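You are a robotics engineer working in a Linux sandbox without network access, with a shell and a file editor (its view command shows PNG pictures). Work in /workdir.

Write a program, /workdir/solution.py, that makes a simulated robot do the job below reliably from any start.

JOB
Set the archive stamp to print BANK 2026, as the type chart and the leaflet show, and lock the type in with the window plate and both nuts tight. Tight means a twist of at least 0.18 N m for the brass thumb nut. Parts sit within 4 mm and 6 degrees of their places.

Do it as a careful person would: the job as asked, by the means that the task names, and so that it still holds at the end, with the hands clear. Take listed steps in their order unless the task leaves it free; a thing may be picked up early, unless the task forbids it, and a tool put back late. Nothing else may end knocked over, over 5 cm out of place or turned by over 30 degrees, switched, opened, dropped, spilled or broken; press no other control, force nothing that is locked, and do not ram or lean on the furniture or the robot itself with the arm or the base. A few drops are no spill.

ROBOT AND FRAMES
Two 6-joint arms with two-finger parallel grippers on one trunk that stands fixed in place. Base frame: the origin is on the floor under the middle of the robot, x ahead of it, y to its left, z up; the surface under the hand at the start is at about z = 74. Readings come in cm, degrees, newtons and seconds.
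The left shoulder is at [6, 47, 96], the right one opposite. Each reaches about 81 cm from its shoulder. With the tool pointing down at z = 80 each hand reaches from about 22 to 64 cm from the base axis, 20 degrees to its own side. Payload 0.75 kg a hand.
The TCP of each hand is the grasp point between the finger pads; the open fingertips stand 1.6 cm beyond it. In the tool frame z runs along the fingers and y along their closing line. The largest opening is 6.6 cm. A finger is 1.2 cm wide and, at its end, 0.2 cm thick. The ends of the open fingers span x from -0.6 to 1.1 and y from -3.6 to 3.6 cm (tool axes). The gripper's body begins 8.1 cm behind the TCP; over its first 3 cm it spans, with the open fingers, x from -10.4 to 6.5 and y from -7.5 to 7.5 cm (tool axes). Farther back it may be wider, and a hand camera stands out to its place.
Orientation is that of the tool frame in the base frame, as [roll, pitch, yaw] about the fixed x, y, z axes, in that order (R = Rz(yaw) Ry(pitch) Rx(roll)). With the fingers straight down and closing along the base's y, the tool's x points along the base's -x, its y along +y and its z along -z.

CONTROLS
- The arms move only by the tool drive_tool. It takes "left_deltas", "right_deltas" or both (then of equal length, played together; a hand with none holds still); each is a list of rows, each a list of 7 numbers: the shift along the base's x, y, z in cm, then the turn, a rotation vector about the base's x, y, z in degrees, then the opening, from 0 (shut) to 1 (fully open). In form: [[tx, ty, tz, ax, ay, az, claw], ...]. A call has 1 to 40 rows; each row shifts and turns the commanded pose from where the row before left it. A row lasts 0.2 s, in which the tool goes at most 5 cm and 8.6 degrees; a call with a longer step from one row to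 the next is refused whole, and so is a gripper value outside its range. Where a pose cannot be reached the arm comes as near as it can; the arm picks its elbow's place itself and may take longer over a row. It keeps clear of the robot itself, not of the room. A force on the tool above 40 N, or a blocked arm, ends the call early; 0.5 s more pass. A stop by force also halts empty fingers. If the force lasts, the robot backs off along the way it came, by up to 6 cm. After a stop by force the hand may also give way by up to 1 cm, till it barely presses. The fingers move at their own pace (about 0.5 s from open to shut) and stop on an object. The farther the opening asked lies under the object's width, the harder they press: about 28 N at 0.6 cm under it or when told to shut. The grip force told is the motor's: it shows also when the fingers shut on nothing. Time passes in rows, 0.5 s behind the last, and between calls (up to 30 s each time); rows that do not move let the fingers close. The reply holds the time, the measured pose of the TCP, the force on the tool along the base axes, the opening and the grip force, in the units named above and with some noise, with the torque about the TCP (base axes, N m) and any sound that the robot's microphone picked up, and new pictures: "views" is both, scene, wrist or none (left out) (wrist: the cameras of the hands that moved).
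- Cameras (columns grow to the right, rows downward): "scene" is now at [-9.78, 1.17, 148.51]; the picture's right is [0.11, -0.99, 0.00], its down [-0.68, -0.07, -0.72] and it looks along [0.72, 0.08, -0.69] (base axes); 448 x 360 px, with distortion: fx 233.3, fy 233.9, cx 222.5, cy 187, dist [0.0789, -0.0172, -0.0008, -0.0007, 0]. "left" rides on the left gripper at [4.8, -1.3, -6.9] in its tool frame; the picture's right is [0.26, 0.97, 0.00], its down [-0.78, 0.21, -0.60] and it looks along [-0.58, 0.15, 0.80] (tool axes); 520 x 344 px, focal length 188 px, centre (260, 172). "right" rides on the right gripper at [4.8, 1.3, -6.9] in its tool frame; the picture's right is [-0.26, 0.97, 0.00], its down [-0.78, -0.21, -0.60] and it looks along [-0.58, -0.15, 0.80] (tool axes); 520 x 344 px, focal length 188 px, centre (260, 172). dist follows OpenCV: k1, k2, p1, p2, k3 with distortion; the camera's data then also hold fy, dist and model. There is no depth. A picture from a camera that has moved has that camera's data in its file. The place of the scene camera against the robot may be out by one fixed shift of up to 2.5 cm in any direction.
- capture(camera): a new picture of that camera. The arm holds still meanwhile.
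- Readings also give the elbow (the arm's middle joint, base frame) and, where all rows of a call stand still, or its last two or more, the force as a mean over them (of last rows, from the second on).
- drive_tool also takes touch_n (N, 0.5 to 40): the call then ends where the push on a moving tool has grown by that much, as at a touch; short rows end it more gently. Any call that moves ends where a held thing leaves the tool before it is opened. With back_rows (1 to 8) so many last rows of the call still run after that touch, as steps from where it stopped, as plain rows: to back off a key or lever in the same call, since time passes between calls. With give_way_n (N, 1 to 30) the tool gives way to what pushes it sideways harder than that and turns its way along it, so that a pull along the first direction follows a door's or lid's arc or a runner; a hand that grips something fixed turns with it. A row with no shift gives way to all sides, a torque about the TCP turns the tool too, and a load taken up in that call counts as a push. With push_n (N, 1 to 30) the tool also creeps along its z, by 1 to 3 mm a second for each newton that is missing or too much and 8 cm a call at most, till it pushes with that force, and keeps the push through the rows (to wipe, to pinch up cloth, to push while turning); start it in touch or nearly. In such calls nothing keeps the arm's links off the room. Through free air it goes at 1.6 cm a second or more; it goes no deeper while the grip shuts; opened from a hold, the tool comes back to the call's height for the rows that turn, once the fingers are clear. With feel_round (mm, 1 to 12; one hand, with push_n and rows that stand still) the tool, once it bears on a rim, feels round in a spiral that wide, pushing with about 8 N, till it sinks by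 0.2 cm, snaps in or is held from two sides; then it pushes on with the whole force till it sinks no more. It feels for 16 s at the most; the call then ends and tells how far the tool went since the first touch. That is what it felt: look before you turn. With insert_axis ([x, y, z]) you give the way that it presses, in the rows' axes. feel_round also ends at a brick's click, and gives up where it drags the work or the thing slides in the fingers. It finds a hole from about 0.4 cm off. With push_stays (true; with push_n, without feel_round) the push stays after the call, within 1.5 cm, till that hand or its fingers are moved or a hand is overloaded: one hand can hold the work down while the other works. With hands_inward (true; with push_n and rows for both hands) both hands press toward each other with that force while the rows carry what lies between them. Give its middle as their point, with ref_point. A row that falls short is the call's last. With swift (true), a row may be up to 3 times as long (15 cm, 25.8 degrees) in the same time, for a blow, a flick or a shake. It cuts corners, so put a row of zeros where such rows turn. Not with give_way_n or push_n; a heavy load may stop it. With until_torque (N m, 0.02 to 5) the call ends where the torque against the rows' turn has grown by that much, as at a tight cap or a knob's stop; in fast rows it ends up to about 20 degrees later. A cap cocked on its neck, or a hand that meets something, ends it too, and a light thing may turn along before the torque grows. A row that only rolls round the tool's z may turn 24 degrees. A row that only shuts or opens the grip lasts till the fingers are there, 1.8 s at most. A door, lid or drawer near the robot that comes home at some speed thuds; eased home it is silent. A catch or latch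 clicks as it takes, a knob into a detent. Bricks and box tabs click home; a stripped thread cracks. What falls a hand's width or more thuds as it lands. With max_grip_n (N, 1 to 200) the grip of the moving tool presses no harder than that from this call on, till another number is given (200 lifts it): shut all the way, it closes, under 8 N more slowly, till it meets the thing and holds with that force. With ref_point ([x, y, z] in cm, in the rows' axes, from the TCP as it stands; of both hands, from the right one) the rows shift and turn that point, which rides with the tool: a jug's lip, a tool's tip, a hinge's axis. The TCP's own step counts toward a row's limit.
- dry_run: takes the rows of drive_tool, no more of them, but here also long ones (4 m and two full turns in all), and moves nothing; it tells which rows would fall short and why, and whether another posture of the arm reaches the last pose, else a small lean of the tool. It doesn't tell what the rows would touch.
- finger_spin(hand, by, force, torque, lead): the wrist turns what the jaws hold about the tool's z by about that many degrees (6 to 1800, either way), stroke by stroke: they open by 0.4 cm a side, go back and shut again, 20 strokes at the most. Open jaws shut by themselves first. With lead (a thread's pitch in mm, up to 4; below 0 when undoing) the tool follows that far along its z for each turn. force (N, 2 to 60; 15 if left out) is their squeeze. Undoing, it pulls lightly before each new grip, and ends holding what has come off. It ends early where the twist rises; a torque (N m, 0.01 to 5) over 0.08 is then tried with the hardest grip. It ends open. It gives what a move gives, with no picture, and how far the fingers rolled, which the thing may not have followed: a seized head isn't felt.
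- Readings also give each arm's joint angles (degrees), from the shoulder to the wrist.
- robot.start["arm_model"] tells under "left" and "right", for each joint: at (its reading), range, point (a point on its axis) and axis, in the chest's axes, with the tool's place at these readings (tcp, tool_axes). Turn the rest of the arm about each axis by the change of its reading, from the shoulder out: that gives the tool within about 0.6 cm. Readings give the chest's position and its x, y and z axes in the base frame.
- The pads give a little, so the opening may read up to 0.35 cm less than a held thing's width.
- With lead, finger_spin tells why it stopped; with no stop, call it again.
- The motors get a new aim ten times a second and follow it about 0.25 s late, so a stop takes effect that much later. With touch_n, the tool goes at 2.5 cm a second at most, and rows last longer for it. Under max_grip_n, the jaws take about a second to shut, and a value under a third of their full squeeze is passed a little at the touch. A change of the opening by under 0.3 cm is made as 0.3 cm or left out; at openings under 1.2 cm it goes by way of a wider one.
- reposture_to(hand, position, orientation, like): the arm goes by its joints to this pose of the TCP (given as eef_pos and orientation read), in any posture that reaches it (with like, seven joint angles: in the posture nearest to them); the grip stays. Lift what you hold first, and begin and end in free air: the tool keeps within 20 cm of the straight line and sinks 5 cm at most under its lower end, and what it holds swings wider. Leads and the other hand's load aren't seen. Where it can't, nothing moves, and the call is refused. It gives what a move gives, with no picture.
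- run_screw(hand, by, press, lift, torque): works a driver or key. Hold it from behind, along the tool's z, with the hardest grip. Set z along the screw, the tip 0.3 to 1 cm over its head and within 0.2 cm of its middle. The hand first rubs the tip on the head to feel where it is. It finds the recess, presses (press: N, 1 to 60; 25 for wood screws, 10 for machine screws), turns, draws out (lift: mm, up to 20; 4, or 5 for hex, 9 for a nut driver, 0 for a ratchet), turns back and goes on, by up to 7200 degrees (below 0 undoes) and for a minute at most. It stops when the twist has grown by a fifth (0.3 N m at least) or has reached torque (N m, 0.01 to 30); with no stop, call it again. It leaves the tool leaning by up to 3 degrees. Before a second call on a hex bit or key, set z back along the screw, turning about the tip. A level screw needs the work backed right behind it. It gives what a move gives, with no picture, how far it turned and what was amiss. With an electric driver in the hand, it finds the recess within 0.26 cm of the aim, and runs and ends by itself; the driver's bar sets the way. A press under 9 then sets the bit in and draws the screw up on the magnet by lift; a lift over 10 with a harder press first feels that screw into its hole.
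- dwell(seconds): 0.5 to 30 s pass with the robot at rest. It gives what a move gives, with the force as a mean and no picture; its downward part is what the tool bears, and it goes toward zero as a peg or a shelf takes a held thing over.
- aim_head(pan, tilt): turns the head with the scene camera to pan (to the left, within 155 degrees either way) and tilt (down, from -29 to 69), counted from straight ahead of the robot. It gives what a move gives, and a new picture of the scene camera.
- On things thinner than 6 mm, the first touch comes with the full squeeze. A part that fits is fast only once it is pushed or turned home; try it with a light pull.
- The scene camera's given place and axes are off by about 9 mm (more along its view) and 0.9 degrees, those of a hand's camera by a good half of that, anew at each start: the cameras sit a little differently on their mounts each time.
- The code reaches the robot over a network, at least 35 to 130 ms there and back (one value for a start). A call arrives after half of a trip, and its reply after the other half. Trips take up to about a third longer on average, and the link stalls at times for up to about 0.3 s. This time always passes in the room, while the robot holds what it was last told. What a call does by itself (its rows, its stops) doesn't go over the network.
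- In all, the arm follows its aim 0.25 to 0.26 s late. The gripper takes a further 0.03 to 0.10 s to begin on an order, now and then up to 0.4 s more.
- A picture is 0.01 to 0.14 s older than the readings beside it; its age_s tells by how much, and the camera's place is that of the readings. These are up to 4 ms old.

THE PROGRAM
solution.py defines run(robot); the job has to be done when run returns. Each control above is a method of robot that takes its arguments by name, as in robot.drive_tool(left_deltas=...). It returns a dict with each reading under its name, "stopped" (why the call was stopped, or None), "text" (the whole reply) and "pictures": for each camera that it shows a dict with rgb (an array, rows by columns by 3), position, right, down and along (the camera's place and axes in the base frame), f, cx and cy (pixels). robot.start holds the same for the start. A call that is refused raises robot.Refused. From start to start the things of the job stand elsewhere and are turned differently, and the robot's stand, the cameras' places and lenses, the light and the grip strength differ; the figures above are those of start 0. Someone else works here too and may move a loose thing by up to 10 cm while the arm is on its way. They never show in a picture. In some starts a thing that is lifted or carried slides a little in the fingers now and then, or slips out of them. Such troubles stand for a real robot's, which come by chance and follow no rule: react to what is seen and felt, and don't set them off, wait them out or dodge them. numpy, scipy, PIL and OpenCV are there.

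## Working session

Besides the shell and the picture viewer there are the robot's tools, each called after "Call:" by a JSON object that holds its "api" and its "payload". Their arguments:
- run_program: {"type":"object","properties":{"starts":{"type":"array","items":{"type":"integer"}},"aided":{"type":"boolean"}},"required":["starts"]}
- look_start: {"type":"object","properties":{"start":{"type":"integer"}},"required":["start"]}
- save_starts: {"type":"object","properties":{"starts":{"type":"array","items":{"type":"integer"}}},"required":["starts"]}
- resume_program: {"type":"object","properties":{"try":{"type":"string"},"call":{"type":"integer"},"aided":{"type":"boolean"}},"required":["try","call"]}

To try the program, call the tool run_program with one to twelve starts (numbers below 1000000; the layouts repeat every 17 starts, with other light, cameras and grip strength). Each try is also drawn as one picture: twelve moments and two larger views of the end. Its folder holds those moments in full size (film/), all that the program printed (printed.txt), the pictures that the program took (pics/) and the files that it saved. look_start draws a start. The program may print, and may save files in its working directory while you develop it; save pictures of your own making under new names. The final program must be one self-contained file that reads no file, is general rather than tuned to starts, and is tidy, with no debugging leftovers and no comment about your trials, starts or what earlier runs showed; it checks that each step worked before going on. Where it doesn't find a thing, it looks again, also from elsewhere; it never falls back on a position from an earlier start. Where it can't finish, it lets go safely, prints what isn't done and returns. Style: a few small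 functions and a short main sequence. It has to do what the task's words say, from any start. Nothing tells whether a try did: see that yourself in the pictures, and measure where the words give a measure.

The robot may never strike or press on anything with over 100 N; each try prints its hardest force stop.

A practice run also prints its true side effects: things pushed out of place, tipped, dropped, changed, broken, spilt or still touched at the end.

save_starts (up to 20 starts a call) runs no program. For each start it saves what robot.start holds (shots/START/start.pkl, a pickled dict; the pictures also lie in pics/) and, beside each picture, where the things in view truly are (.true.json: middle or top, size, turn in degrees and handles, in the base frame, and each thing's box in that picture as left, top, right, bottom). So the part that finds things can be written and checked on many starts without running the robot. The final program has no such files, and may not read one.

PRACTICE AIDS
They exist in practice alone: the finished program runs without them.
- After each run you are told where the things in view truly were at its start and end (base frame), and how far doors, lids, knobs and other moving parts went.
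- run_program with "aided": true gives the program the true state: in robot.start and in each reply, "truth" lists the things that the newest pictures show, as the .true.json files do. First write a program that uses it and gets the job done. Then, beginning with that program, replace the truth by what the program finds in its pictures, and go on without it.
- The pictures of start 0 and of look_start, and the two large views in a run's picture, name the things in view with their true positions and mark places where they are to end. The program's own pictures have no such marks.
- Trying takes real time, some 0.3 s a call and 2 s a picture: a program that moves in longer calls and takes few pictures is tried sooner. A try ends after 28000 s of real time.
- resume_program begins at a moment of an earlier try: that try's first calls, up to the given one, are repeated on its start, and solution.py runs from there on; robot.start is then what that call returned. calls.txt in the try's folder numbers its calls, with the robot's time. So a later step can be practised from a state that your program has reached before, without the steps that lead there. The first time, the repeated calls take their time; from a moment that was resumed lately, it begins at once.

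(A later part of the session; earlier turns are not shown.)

```bash
cd /workdir && ls src dev tmp | head -100 && wc -l src/*.py && cat dev/t_tip.py && cat mk.sh
```

```text
dev:
arm0.py
blob.py
e1.py
e2.py
e3.py
kin.py
log.py
mod0.py
mod1.py
nutlib.py
r1.py
r10.py
r11.py
r12.py
r13.py
r14.py
r15.py
r16.py
r17.py
r18.py
r19.py
r2.py
r20.py
r21.py
r3.py
r4.py
r5.py
r6.py
r7.py
r8.py
r9.py
shape.py
show.py
t_tip.py
verbose.py
vis0.py

src:
a_geo.py
b_models.py
c_vision.py
c_where.py
d_arm.py
e_bench.py
f_handle.py
g_job.py
h_nut.py
i_main.py

tmp:
a.png
b.png
blk.pkl
blk2.pkl
bs.pkl
bs.py
c.png
common.py
crop.py
e1.py
e1_0.pkl
e1_0.txt
e1_1.pkl
e1_1.txt
ed.py
eye13.pkl
fb.py
fits.py
fk.py
fo.py
fr.py
fz.py
g
gly.pkl
gs.py
lg.sh
lib.py
ls.pkl
ms.py
ms1.txt
ms2.txt
n1.py
n2.py
nf.py
nf_057_start101.pkl
nf_062_start106.pkl
nf_062_start107.pkl
nf_062_start108.pkl
nf_062_start109.pkl
nf_062_start110.pkl
nf_062_start111.pkl
nf_062_start112.pkl
nf_062_start113.pkl
nf_063_start114.pkl
nf_063_start115.pkl
nf_063_start116.pkl
nf_063_start117.pkl
nf_063_start118.pkl
nf_063_start119.pkl
   64 src/a_geo.py
  158 src/b_models.py
  216 src/c_vision.py
  130 src/c_where.py
  195 src/d_arm.py
  117 src/e_bench.py
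  164 src/f_handle.py
  137 src/g_job.py
  164 src/h_nut.py
   54 src/i_main.py
 1399 total
def run(robot):
    robot=Spy(robot)
    try:
        bench=Bench(robot); bench.survey()
        arm=bench.right
        want=[grip_pose('nut',yaw,-8) for yaw in sorted(range(-180,180,15),key=abs)]
        for k in range(2):
            fetch(bench,'nut',arm,want); builtins.print(CALLS[0],'upside down',is_upside_down(arm.load))
            turn_over(bench,arm)
            bench.loose=[t for t in bench.loose[:-1] if t.name!='nut']+bench.loose[-1:]
        fetch(bench,'nut',arm,want); builtins.print(CALLS[0],'upside down',is_upside_down(arm.load))
        put_aside(bench,arm); tip(bench,bench.loose[-1])
        bench.survey(); bench.loose=[t for t in bench.loose if t.name!='nut']
        t=bench.find('nut',arm); builtins.print(CALLS[0],t.name,t.score,t.pose[:3,3],heading(t.pose))
        tip(bench,t)
        clear_hands(bench)
    except Exception: builtins.print(traceback.format_exc())
    finish()
#!/bin/bash
# mk.sh [dev main]: build solution.py
cd /workdir
if [ -z "$1" ]; then cat src/*.py > solution.py; else cat src/*.py dev/log.py "$@" > solution.py; fi
python -m py_compile solution.py
```

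```bash
cd /workdir && cat src/a_geo.py src/b_models.py src/d_arm.py
```

```text
import itertools

import cv2
import numpy as np
from numpy.linalg import inv, norm
from scipy.spatial.transform import Rotation

TABLE_Z = 74.


class Trouble(Exception):
    """A step did not work out; the message says why."""


# ---------------------------------------------------------------- poses (4 x 4, cm and degrees)

def turn(vector):
    return Rotation.from_rotvec(vector, degrees=True).as_matrix()


def frame(place=(0, 0, 0), axes=np.eye(3)):
    pose = np.eye(4)
    pose[:3, :3], pose[:3, 3] = axes, place
    return pose


def at(x=0., y=0., z=0., yaw=0., pitch=0., roll=0.):
    return frame((x, y, z), turn((0, 0, yaw)) @ turn((0, pitch, 0)) @ turn((roll, 0, 0)))


def apply(pose, points):
    return np.asarray(points) @ pose[:3, :3].T + pose[:3, 3]


def gap(a, b):
    """Shift and turn, along the outer axes, that lead from pose a to pose b."""
    return np.r_[b[:3, 3] - a[:3, 3], Rotation.from_matrix(b[:3, :3] @ a[:3, :3].T).as_rotvec(degrees=True)]


def is_near(a, b, x, y, z, degrees):
    return (abs(gap(a, b)) < (x, y, z, degrees, degrees, degrees)).all()


def moved(pose, step):
    return frame(pose[:3, 3] + step[:3], turn(step[3:]) @ pose[:3, :3])


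def raised(pose, height):
    return at(z=height) @ pose


def heading(pose):
    return np.degrees(np.arctan2(pose[1, 0], pose[0, 0]))


def upright(pose, z):
    return at(*pose[:2, 3], z, heading(pose))


def lean(pose):
    return np.degrees(np.arccos(np.clip(abs(pose[2, 2]), 0, 1)))


DOWN = at(pitch=180)


# ---------------------------------------------------------------- the shapes of the things
# Origins lie in the middle of the underside; x points to the back, y to the left.

TABLE, STEEL, WOOD, GREEN, BLACK = (98, 116, 128), (120, 118, 112), (160, 112, 60), (36, 54, 38), (35, 35, 35)
RED, WHITE, DARK, INK, BRASS = (125, 42, 34), (195, 192, 185), (62, 40, 38), (215, 170, 140), (140, 105, 35)
SHINE = (235, 235, 235)
FLOOR, RIM, HALF_WIDTH, HALF_LENGTH = 3., 3.7, 1.55, 7.5  # the channel in the block
STUD_Y, STUD_TOP, PLATE_SEAT, PLATE_THICKNESS, REST_HEIGHT = 11.3, 5.1, 3.77, .4, 1.3
WIDTH = dict(B=1.8, A=1.9, N=1.9, K=1.8, X=1.9, spacer=1., **dict.fromkeys('0256', 1.6))
STROKES = {  # the mirrored faces of the type, as pairs of y and x in tenths of a millimetre
    'B': [[-45, 4, 16, 4, 37, 23, 38, 48, 14, 59, -47, 59, -47, -54, 16, -54, 41, -47, 48, -22, 35, -3, 11, 5]],
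    'A': [[53, -60, 9, 63, -8, 63, -52, -59], [30, -20, -32, -20]],
    'N': [[45, 66, 48, -58, 33, -56, -36, 63, -52, 67, -48, -57]],
    'K': [[-43, 60, -44, -55], [40, 60, -30, -7], [-3, 6, 45, -56]],
    'X': [[47, 68, -52, -64], [-48, 71, 53, -66]],
    '0': [[-2, 72, 23, 64, 35, 31, 35, -25, 21, -56, -2, -63, -25, -56, -39, -25, -40, 30, -29, 62, -4, 72]],
    '2': [[-38, 44, -28, 61, -1, 68, 28, 61, 37, 38, 24, 10, -37, -47, -45, -63, 43, -61]],
    '5': [[35, 66, -35, 66, -39, 2, 4, 16, 32, 8, 42, -27, 32, -55, -7, -65, -43, -44]],
    '6': [[36, 53, 4, 71, -26, 57, -40, 18, -39, -29, -23, -56, 2, -64, 30, -56, 41, -25, 30, 7, 3, 14, -29, -2]]}


class Model:
    """Flat faces, each given as its corners and its colour."""

    def __init__(self, faces):
        self.faces, self.points = faces, np.concatenate([corners for corners, _ in faces])
        self.starts = np.cumsum([0] + [len(corners) for corners, _ in faces])
        self.colours = np.float32([colour for _, colour in faces])
        normals = np.array([np.cross(corners, np.roll(corners, -1, 0)).sum(0) for corners, _ in faces])
        self.normals = normals / norm(normals, axis=1, keepdims=True)


def rect(xs, ys, z):
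    """xs and ys are pairs of limits, or half sizes."""
    (x0, x1), (y0, y1) = ((-v, v) if np.isscalar(v) else sorted(v) for v in (xs, ys))
    return np.array([[x0, y0, z], [x1, y0, z], [x1, y1, z], [x0, y1, z]], float)


def ring(radius, z, y=0., corners=12):
    angles = np.arange(corners) * 2 * np.pi / corners
    return np.c_[radius * np.cos(angles), y + radius * np.sin(angles), np.full(corners, z)]


def prism(low, high, colour, shade=.7):
    side = np.multiply(colour, shade)
    walls = [(np.array([low[i - 1], low[i], high[i], high[i - 1]]), side) for i in range(len(low))]
    return [(high, colour), (low[::-1], side)] + walls


def box(xs, ys, z0, z1, colour, shade=.7):
    return prism(rect(xs, ys, z0), rect(xs, ys, z1), colour, shade)


def front(x, y, z0, z1):
    return np.array([[x, y, z0], [x, -y, z0], [x, -y, z1], [x, y, z1]])


def placed(faces, pose):
    return [(apply(pose, corners), colour) for corners, colour in faces]


def window(outer, inner, z0, z1):
    """A steel frame. The bevels that face the front shine."""
    faces = [(rect((x, x + .06), y, z1 + .002), SHINE) for x, y in (inner, (-outer[0], outer[1]))]
    for s in (-1, 1):
        faces += box((s * inner[0], s * outer[0]), inner[1], z0, z1, STEEL)
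        faces += box(outer[0], (s * inner[1], s * outer[1]), z0, z1, STEEL)
    return faces


def block_faces():
    faces = box(2.5, 13.1, 0, FLOOR - .2, WOOD)[2:] + prism(rect(2.5, 13.1, FLOOR - .2), rect(2.3, 12.9, FLOOR), WOOD, 1)
    faces += window((2.15, 12.8), (HALF_WIDTH, HALF_LENGTH), FLOOR, RIM)
    faces += box((-2.51, -2.15), 7.4, FLOOR - .2, FLOOR + .01, (170, 170, 165)) + [(front(-2.51, 3.4, 1, 2.3), STEEL)]
    for s in (-1, 1):
        rings = [ring(r, z, s * STUD_Y, 10) for r, z in ((.3, RIM), (.3, 4.1), (.3, 4.95), (.2, STUD_TOP))]
        for low, high, shade in zip(rings, rings[1:], (.7, 1.2, 1.1)):
            faces += prism(low, high, STEEL, shade)
        faces += box(3.83, (s * 13.15, s * 14.5), 0, 1.14, GREEN) + box(1.25, (s * 14.5, s * 16.66), 0, .2, GREEN)
        faces += [(ring(.5, .52, s * 15.66), STEEL)]
        for xs in ((2.55, 3.83), (-2.55, -3.83)):
            faces += box(xs, (s * 9.98, s * 13.15), 0, 1.14, GREEN)
    return faces


def glyph_picture(name):
    strokes = [np.int32(stroke).reshape(-1, 2) + 100 for stroke in STROKES[name]]
    return cv2.polylines(np.zeros((200, 200), np.uint8), strokes, False, 1, 22)


def glyph(name, z):
    """The outline of a glyph, holes included, as one polygon."""
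    loops = [cv2.approxPolyDP(c, 1.5, True)[:, 0] for c in cv2.findContours(glyph_picture(name), cv2.RETR_LIST, 1)[0]]
    y, x = (np.concatenate([np.r_[loop, loop[:1], loops[0][:1]] for loop in loops]).T - 100) / 100
    return np.c_[x, y, np.full(len(x), z)]


def type_faces(name):
    half = WIDTH.get(name, 1.75) / 2
    if name == 'spacer':
        faces = box(1.5, half, 0, .73, (104, 106, 106), .55) + box(1.1, half, .73, 2, (140, 142, 141), .53)
    else:
        faces = box(1.5, half, 0, .73, RED, .5) + box(1.1, half, .73, 2.6, RED, .62)
        faces += [(rect((-1.49, -1.1), half - .04, .735), WHITE), (front(-1.105, half - .04, 2.05, 2.39), WHITE)]
        faces += [(rect(1.035, half - .065, 2.602), DARK)]
        faces += [(glyph(name, 2.604), INK) if name in STROKES else (rect(.75, half - .35, 2.604), (135, 100, 85))]
    return placed(faces, frame((0, 0, .036), np.eye(3) * .972))  # rounded edges make it look a little smaller


def plate_faces():
    holes = [(ring(.37, PLATE_THICKNESS + .002, y), (50, 55, 60)) for y in (-STUD_Y, STUD_Y)]
    return window((2.3, 12.8), (1.14, 7.54), 0, PLATE_THICKNESS) + holes


def rest_faces():
    return box(3, 11, 0, .3, WOOD) + [face for y in (-9, 9) for face in box(3, (y - .37, y + .37), .3, 1.29, WOOD)]


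def nut_faces():
    """A disc with a faint ring on top and a collar underneath."""
    faces = prism(ring(1.27, .19, 0, 24), ring(1.27, 1.07, 0, 24), BRASS, .6)
    for height, pose in ((.03, at(z=1.07)), (.19, at(z=.19, pitch=180))):
        boss = prism(ring(.78, 0, 0, 16), ring(.75, height, 0, 16), BRASS, 1.2)
        faces += placed(boss + [(ring(.35, height + .002), (35, 30, 15))], pose)
    return faces


def toppled(name, yaw, angle):
    """The model of a part that has been turned by yaw and has then fallen toward the front by that angle."""
    attitude = at(pitch=-angle) @ at(yaw=yaw)
    points = apply(attitude, MODELS[name].points)
    middle = (points.min(0) + points.max(0)) / 2
    return Model(placed(MODELS[name].faces, at(*-middle[:2], -points[:, 2].min()) @ attitude))


def finger_faces(width):
    """The ends of both fingers, in the tool frame."""
    base = np.array([[-1.16, 0, -3], [2, 0, -3], [1.79, 1.71, -3], [-.95, 1.71, -3]]) + (0, width / 2 + .1, 0)
    tip = np.array([[-.28, 0, 1.6], [.75, 0, 1.6], [.72, .2, 1.6], [-.25, .2, 1.6]]) + (0, width / 2 + .1, 0)
    return prism(base, tip, BLACK, 1) + prism(base[::-1] * (1, -1, 1), tip[::-1] * (1, -1, 1), BLACK, 1)


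def finger_hulls(width):
    """Convex sets of points that enclose the whole fingers, in the tool frame."""
    parts = ([(.75, .22, 1.6), (-.28, .22, 1.6), (-2.2, 3.1, -7.5), (2, 1.7, -3), (2, 3.1, -7.5)],
             [(1.7, 1.5, -2.2), (.1, 1.7, -3), (-.9, 3.4, -7.5), (2.6, 3.4, -7.5), (2.6, 2.3, -4.2), (2.35, 1.9, -3.2)])
    return [(np.r_[part, np.multiply(part, (1, 0, 1))] + (0, width / 2 + .09, 0)) * (1, s, 1)
            for part in parts for s in (-1, 1)]


MODELS = {name: Model(type_faces(name)) for name in (*WIDTH, 'type')}
MODELS.update(block=Model(block_faces()), plate=Model(plate_faces()), rest=Model(rest_faces()), nut=Model(nut_faces()))
FALLEN = {'nut on its rim': ('nut', 0, 90), 'spacer on its side': ('spacer', 90, 90),
          'type on its right side': ('type', 90, 90), 'type on its left side': ('type', -90, 90),
          'type on its front': ('type', 0, 102), 'type on its back': ('type', 180, 102), 'type on its face': ('type', 0, 180)}
MODELS.update({name: toppled(*how) for name, how in FALLEN.items()})


# ---------------------------------------------------------------- the arms

TRAVEL_Z = TABLE_Z + 11  # at this height of the TCP, hand and load pass over everything


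class Arm:
    """One arm with its camera. Its joints are soft and stick, so each is led by its sag and by its friction."""

    def __init__(self, robot, side):
        self.robot, self.side = robot, side
        model, picture = robot.start['arm_model'][side], robot.start['pictures'][side]
        shoulder, elbow, wrist = np.array(model['point'])[[1, 3, 5]]
        self.shoulder = shoulder + robot.start['chest position']
        self.links = norm([elbow - shoulder, wrist - elbow, model['tcp'] - wrist], axis=1)
        self.sag, self.friction = np.array([0, -1.2, -.5, 0, 0, 0]), np.array([.1, 1.1, .45, .15, .18, .5])
        self.error = np.zeros(6)  # from the pose that is read to the pose that the camera shows
        self.load, self.hold = None, None  # the thing in the fingers, and its pose in the tool frame
        self.note(robot.start)
        self.command, self.opening = self.reading, min(self.width, 6.6)
        self.told_mount = inv(self.reading) @ told_camera(picture)
        self.mount = true_mount(picture, self.told_mount, self.width)
        self.aim(self.reading)

    def note(self, reply):
        self.reply, self.width = reply, reply[self.side + '_width']
        self.reading = at(*reply[self.side + '_eef_pos'], *reply[self.side + '_orientation'][::-1])

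    @property
    def pose(self):
        return moved(self.reading, self.error)

    @property
    def twist(self):
        return self.joints(self.reading)[5]

    @property
    def holds(self):
        """Whether the fingers are as far apart as the load is wide."""
        return bool(self.load) and -.5 < self.width - self.load.span(inv(self.hold)) < .25

    def offset(self, pose):
        """From the origin of that pose to that of the load."""
        return gap(pose, self.pose @ self.hold)[:3]

    def look(self):
        picture = self.robot.capture(camera=self.side)['pictures'][self.side]
        self.reading = told_camera(picture) @ inv(self.told_mount)
        view = hand_view(picture, self.pose @ self.mount)
        fingers = np.zeros(view.valid.shape, np.uint8)
        for hull in finger_hulls(self.width):
            cv2.fillConvexPoly(fingers, cv2.convexHull(np.int32(view.pixel(apply(self.pose, hull)).round())), 1)
        view.valid = grow(fingers, 5) == 0
        return view

    def align(self, view, seen, true):
        """Correct the poses of the hand and its view, so that what was seen at one pose lies at the other."""
        self.error = gap(self.reading, true @ inv(seen) @ self.pose)
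        view.pose = self.pose @ self.mount

    def stretch(self, pose):
        return norm(apply(pose, (0, 0, -self.links[2])) - self.shoulder)

    def joints(self, pose):
        upper, fore, hand = self.links
        x, y, z = apply(pose, (0, 0, -hand)) - self.shoulder
        span = np.clip(self.stretch(pose), 5, upper + fore - .1)
        yaw, slope = np.degrees([np.arctan2(y, x), np.arctan2(-z, np.hypot(x, y))])
        rise, fall = (np.degrees(np.arccos((a * a + span * span - b * b) / (2 * a * span)))
                      for a, b in ((upper, fore), (fore, upper)))
        wrist = inv(at(yaw=yaw, pitch=slope + fall)) @ pose @ at(pitch=-90)
        return np.r_[yaw, slope - rise, rise + fall, Rotation.from_matrix(wrist[:3, :3]).as_euler('XYX', degrees=True)]

    def tool(self, q):
        upper, fore, hand = self.links
        return (at(*self.shoulder, q[0], q[1]) @ at(upper, pitch=q[2]) @ at(fore, roll=q[3])
                @ at(pitch=q[4], roll=q[5]) @ at(hand, pitch=90))

    def reaches(self, pose, limit=59.3):
        pose = moved(pose, -self.error)
        if not 18 < self.stretch(pose) < limit:
            return False
        swivel, bend, roll = self.joints(pose)[3:]
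        return abs(swivel) < 110 and 22 < bend < 108 and abs(roll) < 160

    def aim(self, command):
        """Give the commanded pose outright, so that later steps count from a known one."""
        angles = Rotation.from_matrix(command[:3, :3]).as_euler('xyz', degrees=True)
        try:
            self.note(self.robot.reposture_to(hand=self.side, position=list(command[:3, 3]), orientation=list(angles),
                                              like=self.reply[self.side + '_joint angles']))
            self.command = command
        except self.robot.Refused:
            pass  # the earlier command stands

    def send(self, commands, **options):
        rows = []
        for command in commands:
            step = gap(self.command, command)
            count = int(max(norm(step[:3]) / 4.8, norm(step[3:]) / 8.4)) + 1
            rows += [[*step / count, self.opening / 6.6]] * count
            self.command = command
        for first in range(0, len(rows), 40):
            self.note(self.robot.drive_tool(**{self.side + '_deltas': rows[first:first + 40]}, **options))
            if self.reply['stopped']:
                reason, self.command = self.reply['stopped'], self.reading
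                self.aim(self.reading)
                raise Trouble(reason)

    def glide(self, *goals, pace=3.):
        """Go through the goals on straight lines. Returns the last joint angles and the side each was led from."""
        q = self.joints(self.reading)
        side = np.clip((self.joints(self.command) - q - self.sag) / self.friction, -1, 1)
        commands = []
        for goal in goals:
            first, goal = q, moved(goal, -self.error)
            start, last = self.tool(first), self.joints(goal)
            count = 3 + int(max(norm(goal[:3, 3] - start[:3, 3]) / pace, abs(last - first)[3:].max() / 7) * 1.3)
            for share in (1 - np.cos(np.linspace(0, np.pi, count + 1)[1:])) / 2:
                way = self.tool(first + share * (last - first))
                way[:3, 3] = start[:3, 3] + share * (goal[:3, 3] - start[:3, 3])
                before, q = q, self.joints(way)
                side = np.clip(side + (q - before) / .08, -1, 1)
                commands.append(self.tool(q + self.sag + side * self.friction))
        self.send(commands)
        return q, side

    def move(self, *goals, within=.3, tries=4):
        """Go through free air, and correct till the hand is that near to the last goal."""
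        learnt, nearest = (self.sag, self.friction), np.inf
        for count in range(tries):
            before = self.joints(self.reading)
            q, side = self.glide(*goals)
            short = np.clip(q - self.joints(self.reading), -1, 1)
            far = abs(q - before).max() > 8
            self.sag = np.clip(self.sag + short * (.8 if far else .45), -4, 4)
            self.friction = np.clip(self.friction + short * side * (.03 if far else .1), (.08, .8, .3, .1, .1, .1), 1.6)
            goals = goals[-1:]
            left = gap(self.pose, goals[0])
            miss, nearest = norm(left * (1, 1, .5, .1, .1, .1)), min(nearest, norm(left[:3]))
            if miss < within:
                return
            if count and (miss > within + 1 or -left[2] > within + .45) or count > 2 and nearest > max(.5, 2 * within):
                self.sag, self.friction = learnt
                self.relax()
                raise Trouble(f'the {self.side} hand is held back')

    def press(self, depth):
        """Bear straight down on what the tool touches, as hard as if it were aimed that much deeper; below 0, pull."""
        q, reach = self.joints(self.command), norm((self.command[:3, 3] - self.shoulder)[:2])
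        levers = np.array([0, reach, reach - self.links[0] * np.cos(np.radians(q[1])), 0, 0, 0])
        self.send([self.tool(q + np.degrees(share * depth * levers / (levers @ levers))) for share in (.3, .6, 1, 1)])

    def sway(self, shifts):
        """Lead the TCP through level shifts from its aim by the wrist alone, which sticks least; a press stays on."""
        wrist = apply(self.command, (0, 0, -self.links[2]))
        swings = [np.degrees(np.cross(self.command[:3, 2], (x, y, 0)) / self.links[2]) for x, y in shifts]
        self.send([frame(wrist, turn(swing) @ self.command[:3, :3]) @ at(z=self.links[2]) for swing in swings])

    def nudge(self, shift):
        """Shift the TCP a little by the elbow and the wrist, which stick less than the shoulder."""
        q, steps = self.joints(self.command), np.eye(6)[2:5]
        slopes = [self.tool(q + step)[:3, 3] - self.command[:3, 3] for step in steps]
        self.send([self.tool(q + shift @ inv(slopes) @ steps)] * 2)

    def travel(self, goal, within=.6):
        """Go up, over and down."""
        corners = [raised(pose, TRAVEL_Z - pose[2, 3]) for pose in (self.pose, goal) if pose[2, 3] < TRAVEL_Z - .5]
        self.move(*corners, goal, within=within)

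    def park(self):
        place = at(self.shoulder[0] + 26, self.shoulder[1], TRAVEL_Z + 6) @ DOWN
        if norm(gap(self.pose, place)[:3]) > 5:
            self.travel(place, within=5)

    def roll(self, to, pace=23., **options):
        """Turn the last joint to that angle. Returns whether a torque stopped it before."""
        command, angle = self.command, to - self.joints(self.command)[5]
        count = int(abs(angle) / pace) + 1
        rows = [[0, 0, 0, *command[:3, 2] * angle / count, self.opening / 6.6]] * count
        self.note(self.robot.drive_tool(**{self.side + '_deltas': rows}, **options))
        reason = self.reply['stopped'] or ''
        self.command = self.reading if reason else command @ at(yaw=angle)
        if reason:
            self.aim(command @ at(yaw=self.twist - self.joints(command)[5]))
        return 'torque' in reason

    def relax(self):
        """Stop pressing on anything."""
        self.send([self.tool(self.joints(self.reading) + self.sag)] * 2)

    def grip(self, opening):
        self.opening = opening
        self.send([self.command] * 3)
```

```bash
cd /workdir && cat src/e_bench.py src/f_handle.py
```

```text
# ---------------------------------------------------------------- keeping track of the things

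def viewpoint(arm, x, y, height):
    """The most nearly upright pose of the hand from which its camera sees that place on the table."""
    bearing = np.degrees(np.arctan2(y - arm.shoulder[1], x - arm.shoulder[0]))
    poses = [at(x, y, TABLE_Z, bearing, -tilt) @ at(yaw=-bearing) @ at(2, 0, height) @ DOWN for tilt in range(0, 45, 3)]
    return next((pose for pose in poses if arm.reaches(pose, 58.5)), poses[-1])


class Bench:
    """Both arms, the block with the parts that are mounted on it, and the loose things."""

    def __init__(self, robot):
        self.left, self.right = Arm(robot, 'left'), Arm(robot, 'right')
        self.arms = self.left, self.right
        self.block, self.mounted, self.loose = None, [], []
        self.surveys, self.views, self.unexplained = 0, [], []
        self.drift = 0  # how much farther left in the channel the type ends up than the hand's camera tells
        self.released = None  # a part that was let go on the block and has not been checked yet

    def use(self, arm):
        (self.right if arm is self.left else self.left).park()
        return arm

    def mount(self, name, pose):
        """From now on, count a part at this pose in the block's frame as a piece of the block."""
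        self.mounted.append(name)
        self.block.model = Model(self.block.model.faces + placed(MODELS[name].faces, pose))

    def survey(self):
        """Look over the whole table, each time from other places."""
        aside, self.views = (0, 3, -3)[self.surveys % 3], []
        self.surveys += 1
        for arm, lanes in ((self.right, (-3, -22)), (self.left, (41, 18))):
            self.use(arm)
            for y, way in zip(lanes, (1, -1)):
                for x in (25, 34, 43, 52, 61)[::way]:
                    arm.travel(viewpoint(arm, x - abs(aside), y + aside, 14 + aside / 2), within=1.5)
                    self.views.append(arm.look())
        block, self.loose, self.unexplained = find_things(self.views)
        if self.block is None:
            self.measure_block(block)

    def measure_block(self, block):
        self.left.travel(viewpoint(self.left, *block.pose[:2, 3], 14))
        view = self.left.look()
        _, pose = search(view, block.model, [block.pose @ at(yaw=yaw) for yaw in range(-8, 9, 2)], 3, 4)[0]
        score, pose = fit(view, block.model, pose, (1, 1, 1, 2, 2, 3), steps=(4, 2, 1))
        if score < SEEN:
            raise Trouble('the stamp block was not found')
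        self.block = Thing('block', upright(pose, TABLE_Z))
        self.left.align(view, pose, self.block.pose)

    def sight_block(self, arm, anew=False):
        """Take a picture, and correct the hand's pose by the block in it."""
        view = arm.look()
        others = [(arm.load.model, arm.pose @ arm.hold)] if arm.load else []
        model, guess = self.block.body
        slack = (.6, .6, .6, .3, .3, 1) if anew else (.4, .1, .2, .3, .3, .7)
        matches = [fit(view, model, guess, slack, others, steps) for steps in ((8, 4, 2, 1), (4, 2, 1))]
        if not anew:  # from close by, one rail is easily taken for another
            matches += [fit(view, model, guess, slack, others, start=guess @ at(x, 0, z)) for x in (-.3, 0, .3) for z in (-.3, .2)]
        score, pose = max(matches, key=lambda match: likeness(view, [(model, match[1]), *others]))
        if score < SEEN:
            raise Trouble('the stamp block is not in sight')
        arm.align(view, pose, self.block.pose)
        return view

    def sight_load(self, arm, view, anew=True):
        """Measure how the thing sits in the fingers."""
        thing, across = arm.load, abs(arm.hold[1, :3])
        slack, least = np.r_[.3 - .25 * across, .3 + 3 * across], SEEN
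        if thing.name == 'plate' and not anew:  # over the row, the edge of a type is easily taken for the window's end
            slack[1] = .02
        if thing.name == 'spacer':  # it is dim between the fingers and shows little more than its outline
            slack, least = (.01, .1, .01, .1, .1, .1), .1
        score, pose = fit(view, thing.model, arm.pose @ arm.hold, slack, [self.block.body], (4, 2, 1))
        if score < least or not arm.holds:
            raise Trouble(f'{thing.name} is not in the fingers as it should be')
        arm.hold = inv(arm.pose) @ pose

    def sight(self, arm, thing, anew=False):
        """Take a picture of a loose thing; correct its place, and the height and lean of the hand."""
        view, z, place, yaw = arm.look(), thing.pose[2, 3], thing.pose[:3, 3], heading(thing.pose)
        if anew:
            if thing.name == 'plate':
                match = find_plate(view, place, 5, yaw + np.arange(-12, 13, 1.5))
            elif thing.name in FALLEN:
                match = recognise(view, thing.name, place, yaw + np.arange(-30, 31, 10))
            else:
                match = recognise(view, 'type' if thing.name in STROKES else thing.name, place)
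            if match.name != thing.name or match.score < SEEN:
                raise Trouble(f'{thing.name} is no longer where it was')
            thing.pose = match.pose
        if thing.name == 'plate':
            rest = MODELS['rest'], raised(thing.pose, -REST_HEIGHT)
            score, pose = fit(view, *thing.body, (1, 1, .4, 1, .3, 3), [rest], (4, 2, 1))
        else:
            score, pose = fit(view, *thing.body, (1, 1, .4, 1.5, 1.5, 6))
        if score < SEEN:
            raise Trouble(f'{thing.name} is no longer where it was')
        thing.pose, thing.view = upright(pose, z), view
        arm.align(view, pose, thing.pose)

    def find(self, name, arm):
        """The loose thing of that name that is nearest to the arm, or else a fallen one that may be it."""
        matches = [thing for thing in self.loose if thing.name == name]
        if matches:
            return surest(matches) if name == 'spacer' else min(matches, key=lambda thing: thing.distance(arm.shoulder))
        kinds = [fallen for fallen, (kind, *_) in FALLEN.items() if kind == ('type' if name in STROKES else name)]
        matches = [identify(self.views, kind, place, 2) for kind in kinds for place in self.unexplained]
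        if not matches or surest(matches).score < FOUND:
            raise Trouble(f'{name} was not found')
        self.loose.append(surest(matches))
        return self.loose[-1]


# ---------------------------------------------------------------- taking things and putting them down

STAND_EDGE = 19, 76  # x and z of the front edge of the plate that the arms stand on
PADS = {  # where the finger pads hold a thing, in its frame
    **dict.fromkeys(STROKES, (0, 0, 1.9)), 'spacer': (0, 0, 1.6), 'nut': (0, 0, .8),
    'plate': (0, 2.5, .3),  # off its middle, so that the camera sees an end of the window from above
    **dict.fromkeys(FALLEN, (-.55, 0, .8)), 'nut on its rim': (-.4, 0, 1.05), 'type on its face': (0, 0, 1.5)}


def grip_pose(name, yaw, tilt=0):
    """A pose of the tool, in the frame of the thing, that holds it. At yaw 0 the fingers close along its y."""
    return at(*PADS[name], yaw) @ at(z=abs(tilt) / 170, pitch=tilt) @ at(.1, 0, 1) @ DOWN


def hand_outline(opening):
    """Points on the outside of the fingers, the gripper's body and the camera, in the tool frame."""
    edges = [((x0, s * (opening / 2 + .3), 1.6), (x1, s * (opening / 2 + 1.8), -3))
             for s in (-1, 1) for x0, x1 in ((-.3, -1.2), (.75, 2))]
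    edges += [((x, -7.5, -8.1), (x, 7.5, -8.1)) for x in (-10.4, -5, 2, 6.5)] + [((7.5, -3.5, -6), (7.5, 3.5, -6))]
    return np.concatenate([np.linspace(a, b, 10) for a, b in edges])


def is_free(bench, thing, pose, opening):
    """Whether the hand at that pose keeps clear of the table, of the robot's stand and of all other things."""
    points = apply(pose, hand_outline(opening))
    others = [other for other in (bench.block, *bench.loose) if other is not thing]
    return (points[:, 2].min() > TABLE_Z and norm(np.maximum(points[:, ::2] - STAND_EDGE, 0), axis=1).min() > 6.5
            and not any(other.blocks(points) for other in others))


def can_take(bench, arm, thing, pose, grip, stretch=59.3):
    tool = pose @ grip
    return (arm.reaches(tool, stretch) and arm.reaches(tool @ at(z=-7), 60) and arm.reaches(raised(tool, 6), 60)
            and is_free(bench, thing, tool, thing.span(grip) + 1.4))


def grasp(arm, thing, tool):
    """Go down to that pose, shut the fingers, which square the thing up between them, and lift it."""
    arm.move(tool @ at(z=-2), tool, within=.25)
    arm.grip(0)
    grip = inv(thing.pose) @ arm.pose
    skew = (np.degrees(np.arctan2(grip[1, 1], grip[0, 1])) + 45) % 90 - 45
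    arm.load, arm.hold = thing, inv(grip) @ at(yaw=skew)
    arm.hold[1, 3] = 0
    if not arm.holds:
        raise Trouble(f'the fingers missed {thing.name}')
    arm.move(raised(arm.pose, 3.5), within=1)


def take(bench, arm, thing, grip):
    def tool():
        """A round thing keeps the heading that the grip was chosen for."""
        return at(*thing.pose[:3, 3], planned if thing.name == 'nut' else heading(thing.pose)) @ grip

    planned = heading(thing.pose)
    bench.use(arm).opening = min(thing.span(grip) + 1.6, 6.6)
    arm.travel(tool() @ at(z=-7.5))
    bench.sight(arm, thing, anew=True)
    arm.move(tool() @ at(z=-3.5))
    bench.sight(arm, thing)
    bench.loose.remove(thing)
    grasp(arm, thing, tool())


def press_down(arm, pose, depth=.5):
    """Lower the load to a pose and on, till something bears it. Returns how far above the pose it stays."""
    for count in range(1, 6):
        arm.glide(raised(pose, -depth * count) @ inv(arm.hold), pace=1)
        above = (arm.pose @ arm.hold)[2, 3] - pose[2, 3]
        if above > .3 - depth * count:
            break
    return above


def let_go(arm, room=1.4):
    arm.relax()
    thing, thing.pose = arm.load, arm.pose @ arm.hold
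    arm.load = None
    arm.grip(min(arm.width + room, 6.6))
    return thing


def put_down(bench, arm, pose):
    arm.travel(raised(pose, 2) @ inv(arm.hold), within=.4)
    press_down(arm, pose)
    thing = let_go(arm, 1.8)
    thing.pose = upright(thing.pose, TABLE_Z)
    bench.loose.append(thing)
    arm.move(arm.pose @ at(z=-4), within=1)


def free_poses(bench, thing):
    """Places on the table with room round them: first those that both arms reach, then those handy for one."""
    places = np.array([(x, y, TABLE_Z) for x in range(27, 61, 2) for y in range(-31, 50, 2)], float)
    places = places[np.min([other.distance(places) for other in (bench.block, *bench.loose) if other is not thing], 0) > 4]
    return [at(*place, yaw) for near, count in (((33, 1), 25), ((42, -28), 8), ((42, 32), 8))
            for place in places[np.argsort(norm(places[:, :2] - near, axis=1))[:count]]
            for yaw in sorted(range(-180, 180, 15), key=abs)]


def put_aside(bench, arm):
    for pose in free_poses(bench, arm.load):
        if can_take(bench, arm, arm.load, raised(pose, .8), inv(arm.hold)):
            return put_down(bench, arm, pose)
    raise Trouble(f'there is no room for {arm.load.name}')


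def relay(bench, thing, arm, wanted):
    """Set the thing down at a place from which that arm can take it with one of the wanted grips."""
    def awkwardness(helper, yaw, tilt):
        tool = thing.pose @ grip_pose(thing.name, yaw, tilt)
        skew, (swivel, _, roll) = abs((yaw + 45) % 90 - 45) * (thing.name != 'nut'), abs(helper.joints(tool)[3:])
        return abs(tilt) + skew + swivel / 10 + roll / 20 + 6 * max(helper.stretch(tool) - 57, 0)

    sides = range(0, 360, 180 if thing.name in FALLEN else 90)
    yaws = range(0, 360, 15) if thing.name == 'nut' else [side + skew for side in sides for skew in (-16, -8, 0, 8, 16)]
    ways = [(helper, yaw, tilt) for helper in (bench.right, bench.left) for yaw in yaws for tilt in range(-44, 45, 4)]
    targets = [pose for pose in free_poses(bench, thing) if any(can_take(bench, arm, thing, pose, grip, 57) for grip in wanted)]
    for helper, yaw, tilt in sorted(ways, key=lambda way: awkwardness(*way)):
        if can_take(bench, helper, thing, thing.pose, grip_pose(thing.name, yaw, tilt)):
            squared = grip_pose(thing.name, yaw if thing.name == 'nut' else round(yaw / 90) * 90, tilt)
            for pose in targets:
                if can_take(bench, helper, thing, pose, squared):
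                    take(bench, helper, thing, grip_pose(thing.name, yaw, tilt))
                    return put_down(bench, helper, at(*pose[:3, 3], heading(pose @ squared @ helper.hold)))
    raise Trouble(f'{thing.name} is out of reach')


def bring(bench, thing, arm, wanted):
    """Get the thing into that hand with one of the wanted grips, the earlier the better."""
    for _ in range(3):
        for stretch, grip in itertools.product((58, 59.3) if thing.name == 'plate' else (58.6,), wanted):
            if can_take(bench, arm, thing, thing.pose, grip, stretch):
                return take(bench, arm, thing, at(y=.3 * (thing.name == 'spacer')) @ grip)
        relay(bench, thing, arm, wanted)
    raise Trouble(f'{thing.name} could not be brought into reach')


def tip(bench, thing):
    """Give a thing a quarter turn toward its back: take it with the hand leaning one way, set it down leaning the other."""
    arm = min(bench.arms, key=lambda arm: thing.distance(arm.shoulder))
    yaws = range(0, 360, 15) if thing.name == 'nut' else [0]
    bring(bench, thing, arm, [grip_pose(thing.name, yaw + side, tilt) for side, tilt in ((180, 40), (0, -40)) for yaw in yaws])
    (length, _, height), (x, y, _) = thing.model.points.max(0), inv(arm.hold)[:3, 2]
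    arm.hold = arm.hold @ at(0, 0, height / 2, np.degrees(np.arctan2(y, x)), -82) @ at(z=-length)
    put_aside(bench, arm)


def fetch(bench, name, arm, wanted):
    """Find a part, set it up if it has fallen over, and take it with one of the wanted grips."""
    if arm.load and (name == 'plate' or any(is_near(inv(arm.hold), grip, .7, .7, .6, 10) for grip in wanted)):
        return
    for holder in bench.arms:
        if holder.load:
            put_aside(bench, holder)
    for _ in range(4):
        thing = bench.find(name, arm)
        if thing.name == name:
            return bring(bench, thing, arm, wanted)
        tip(bench, thing)
        bench.survey()
    raise Trouble(f'{name} could not be set up')
```

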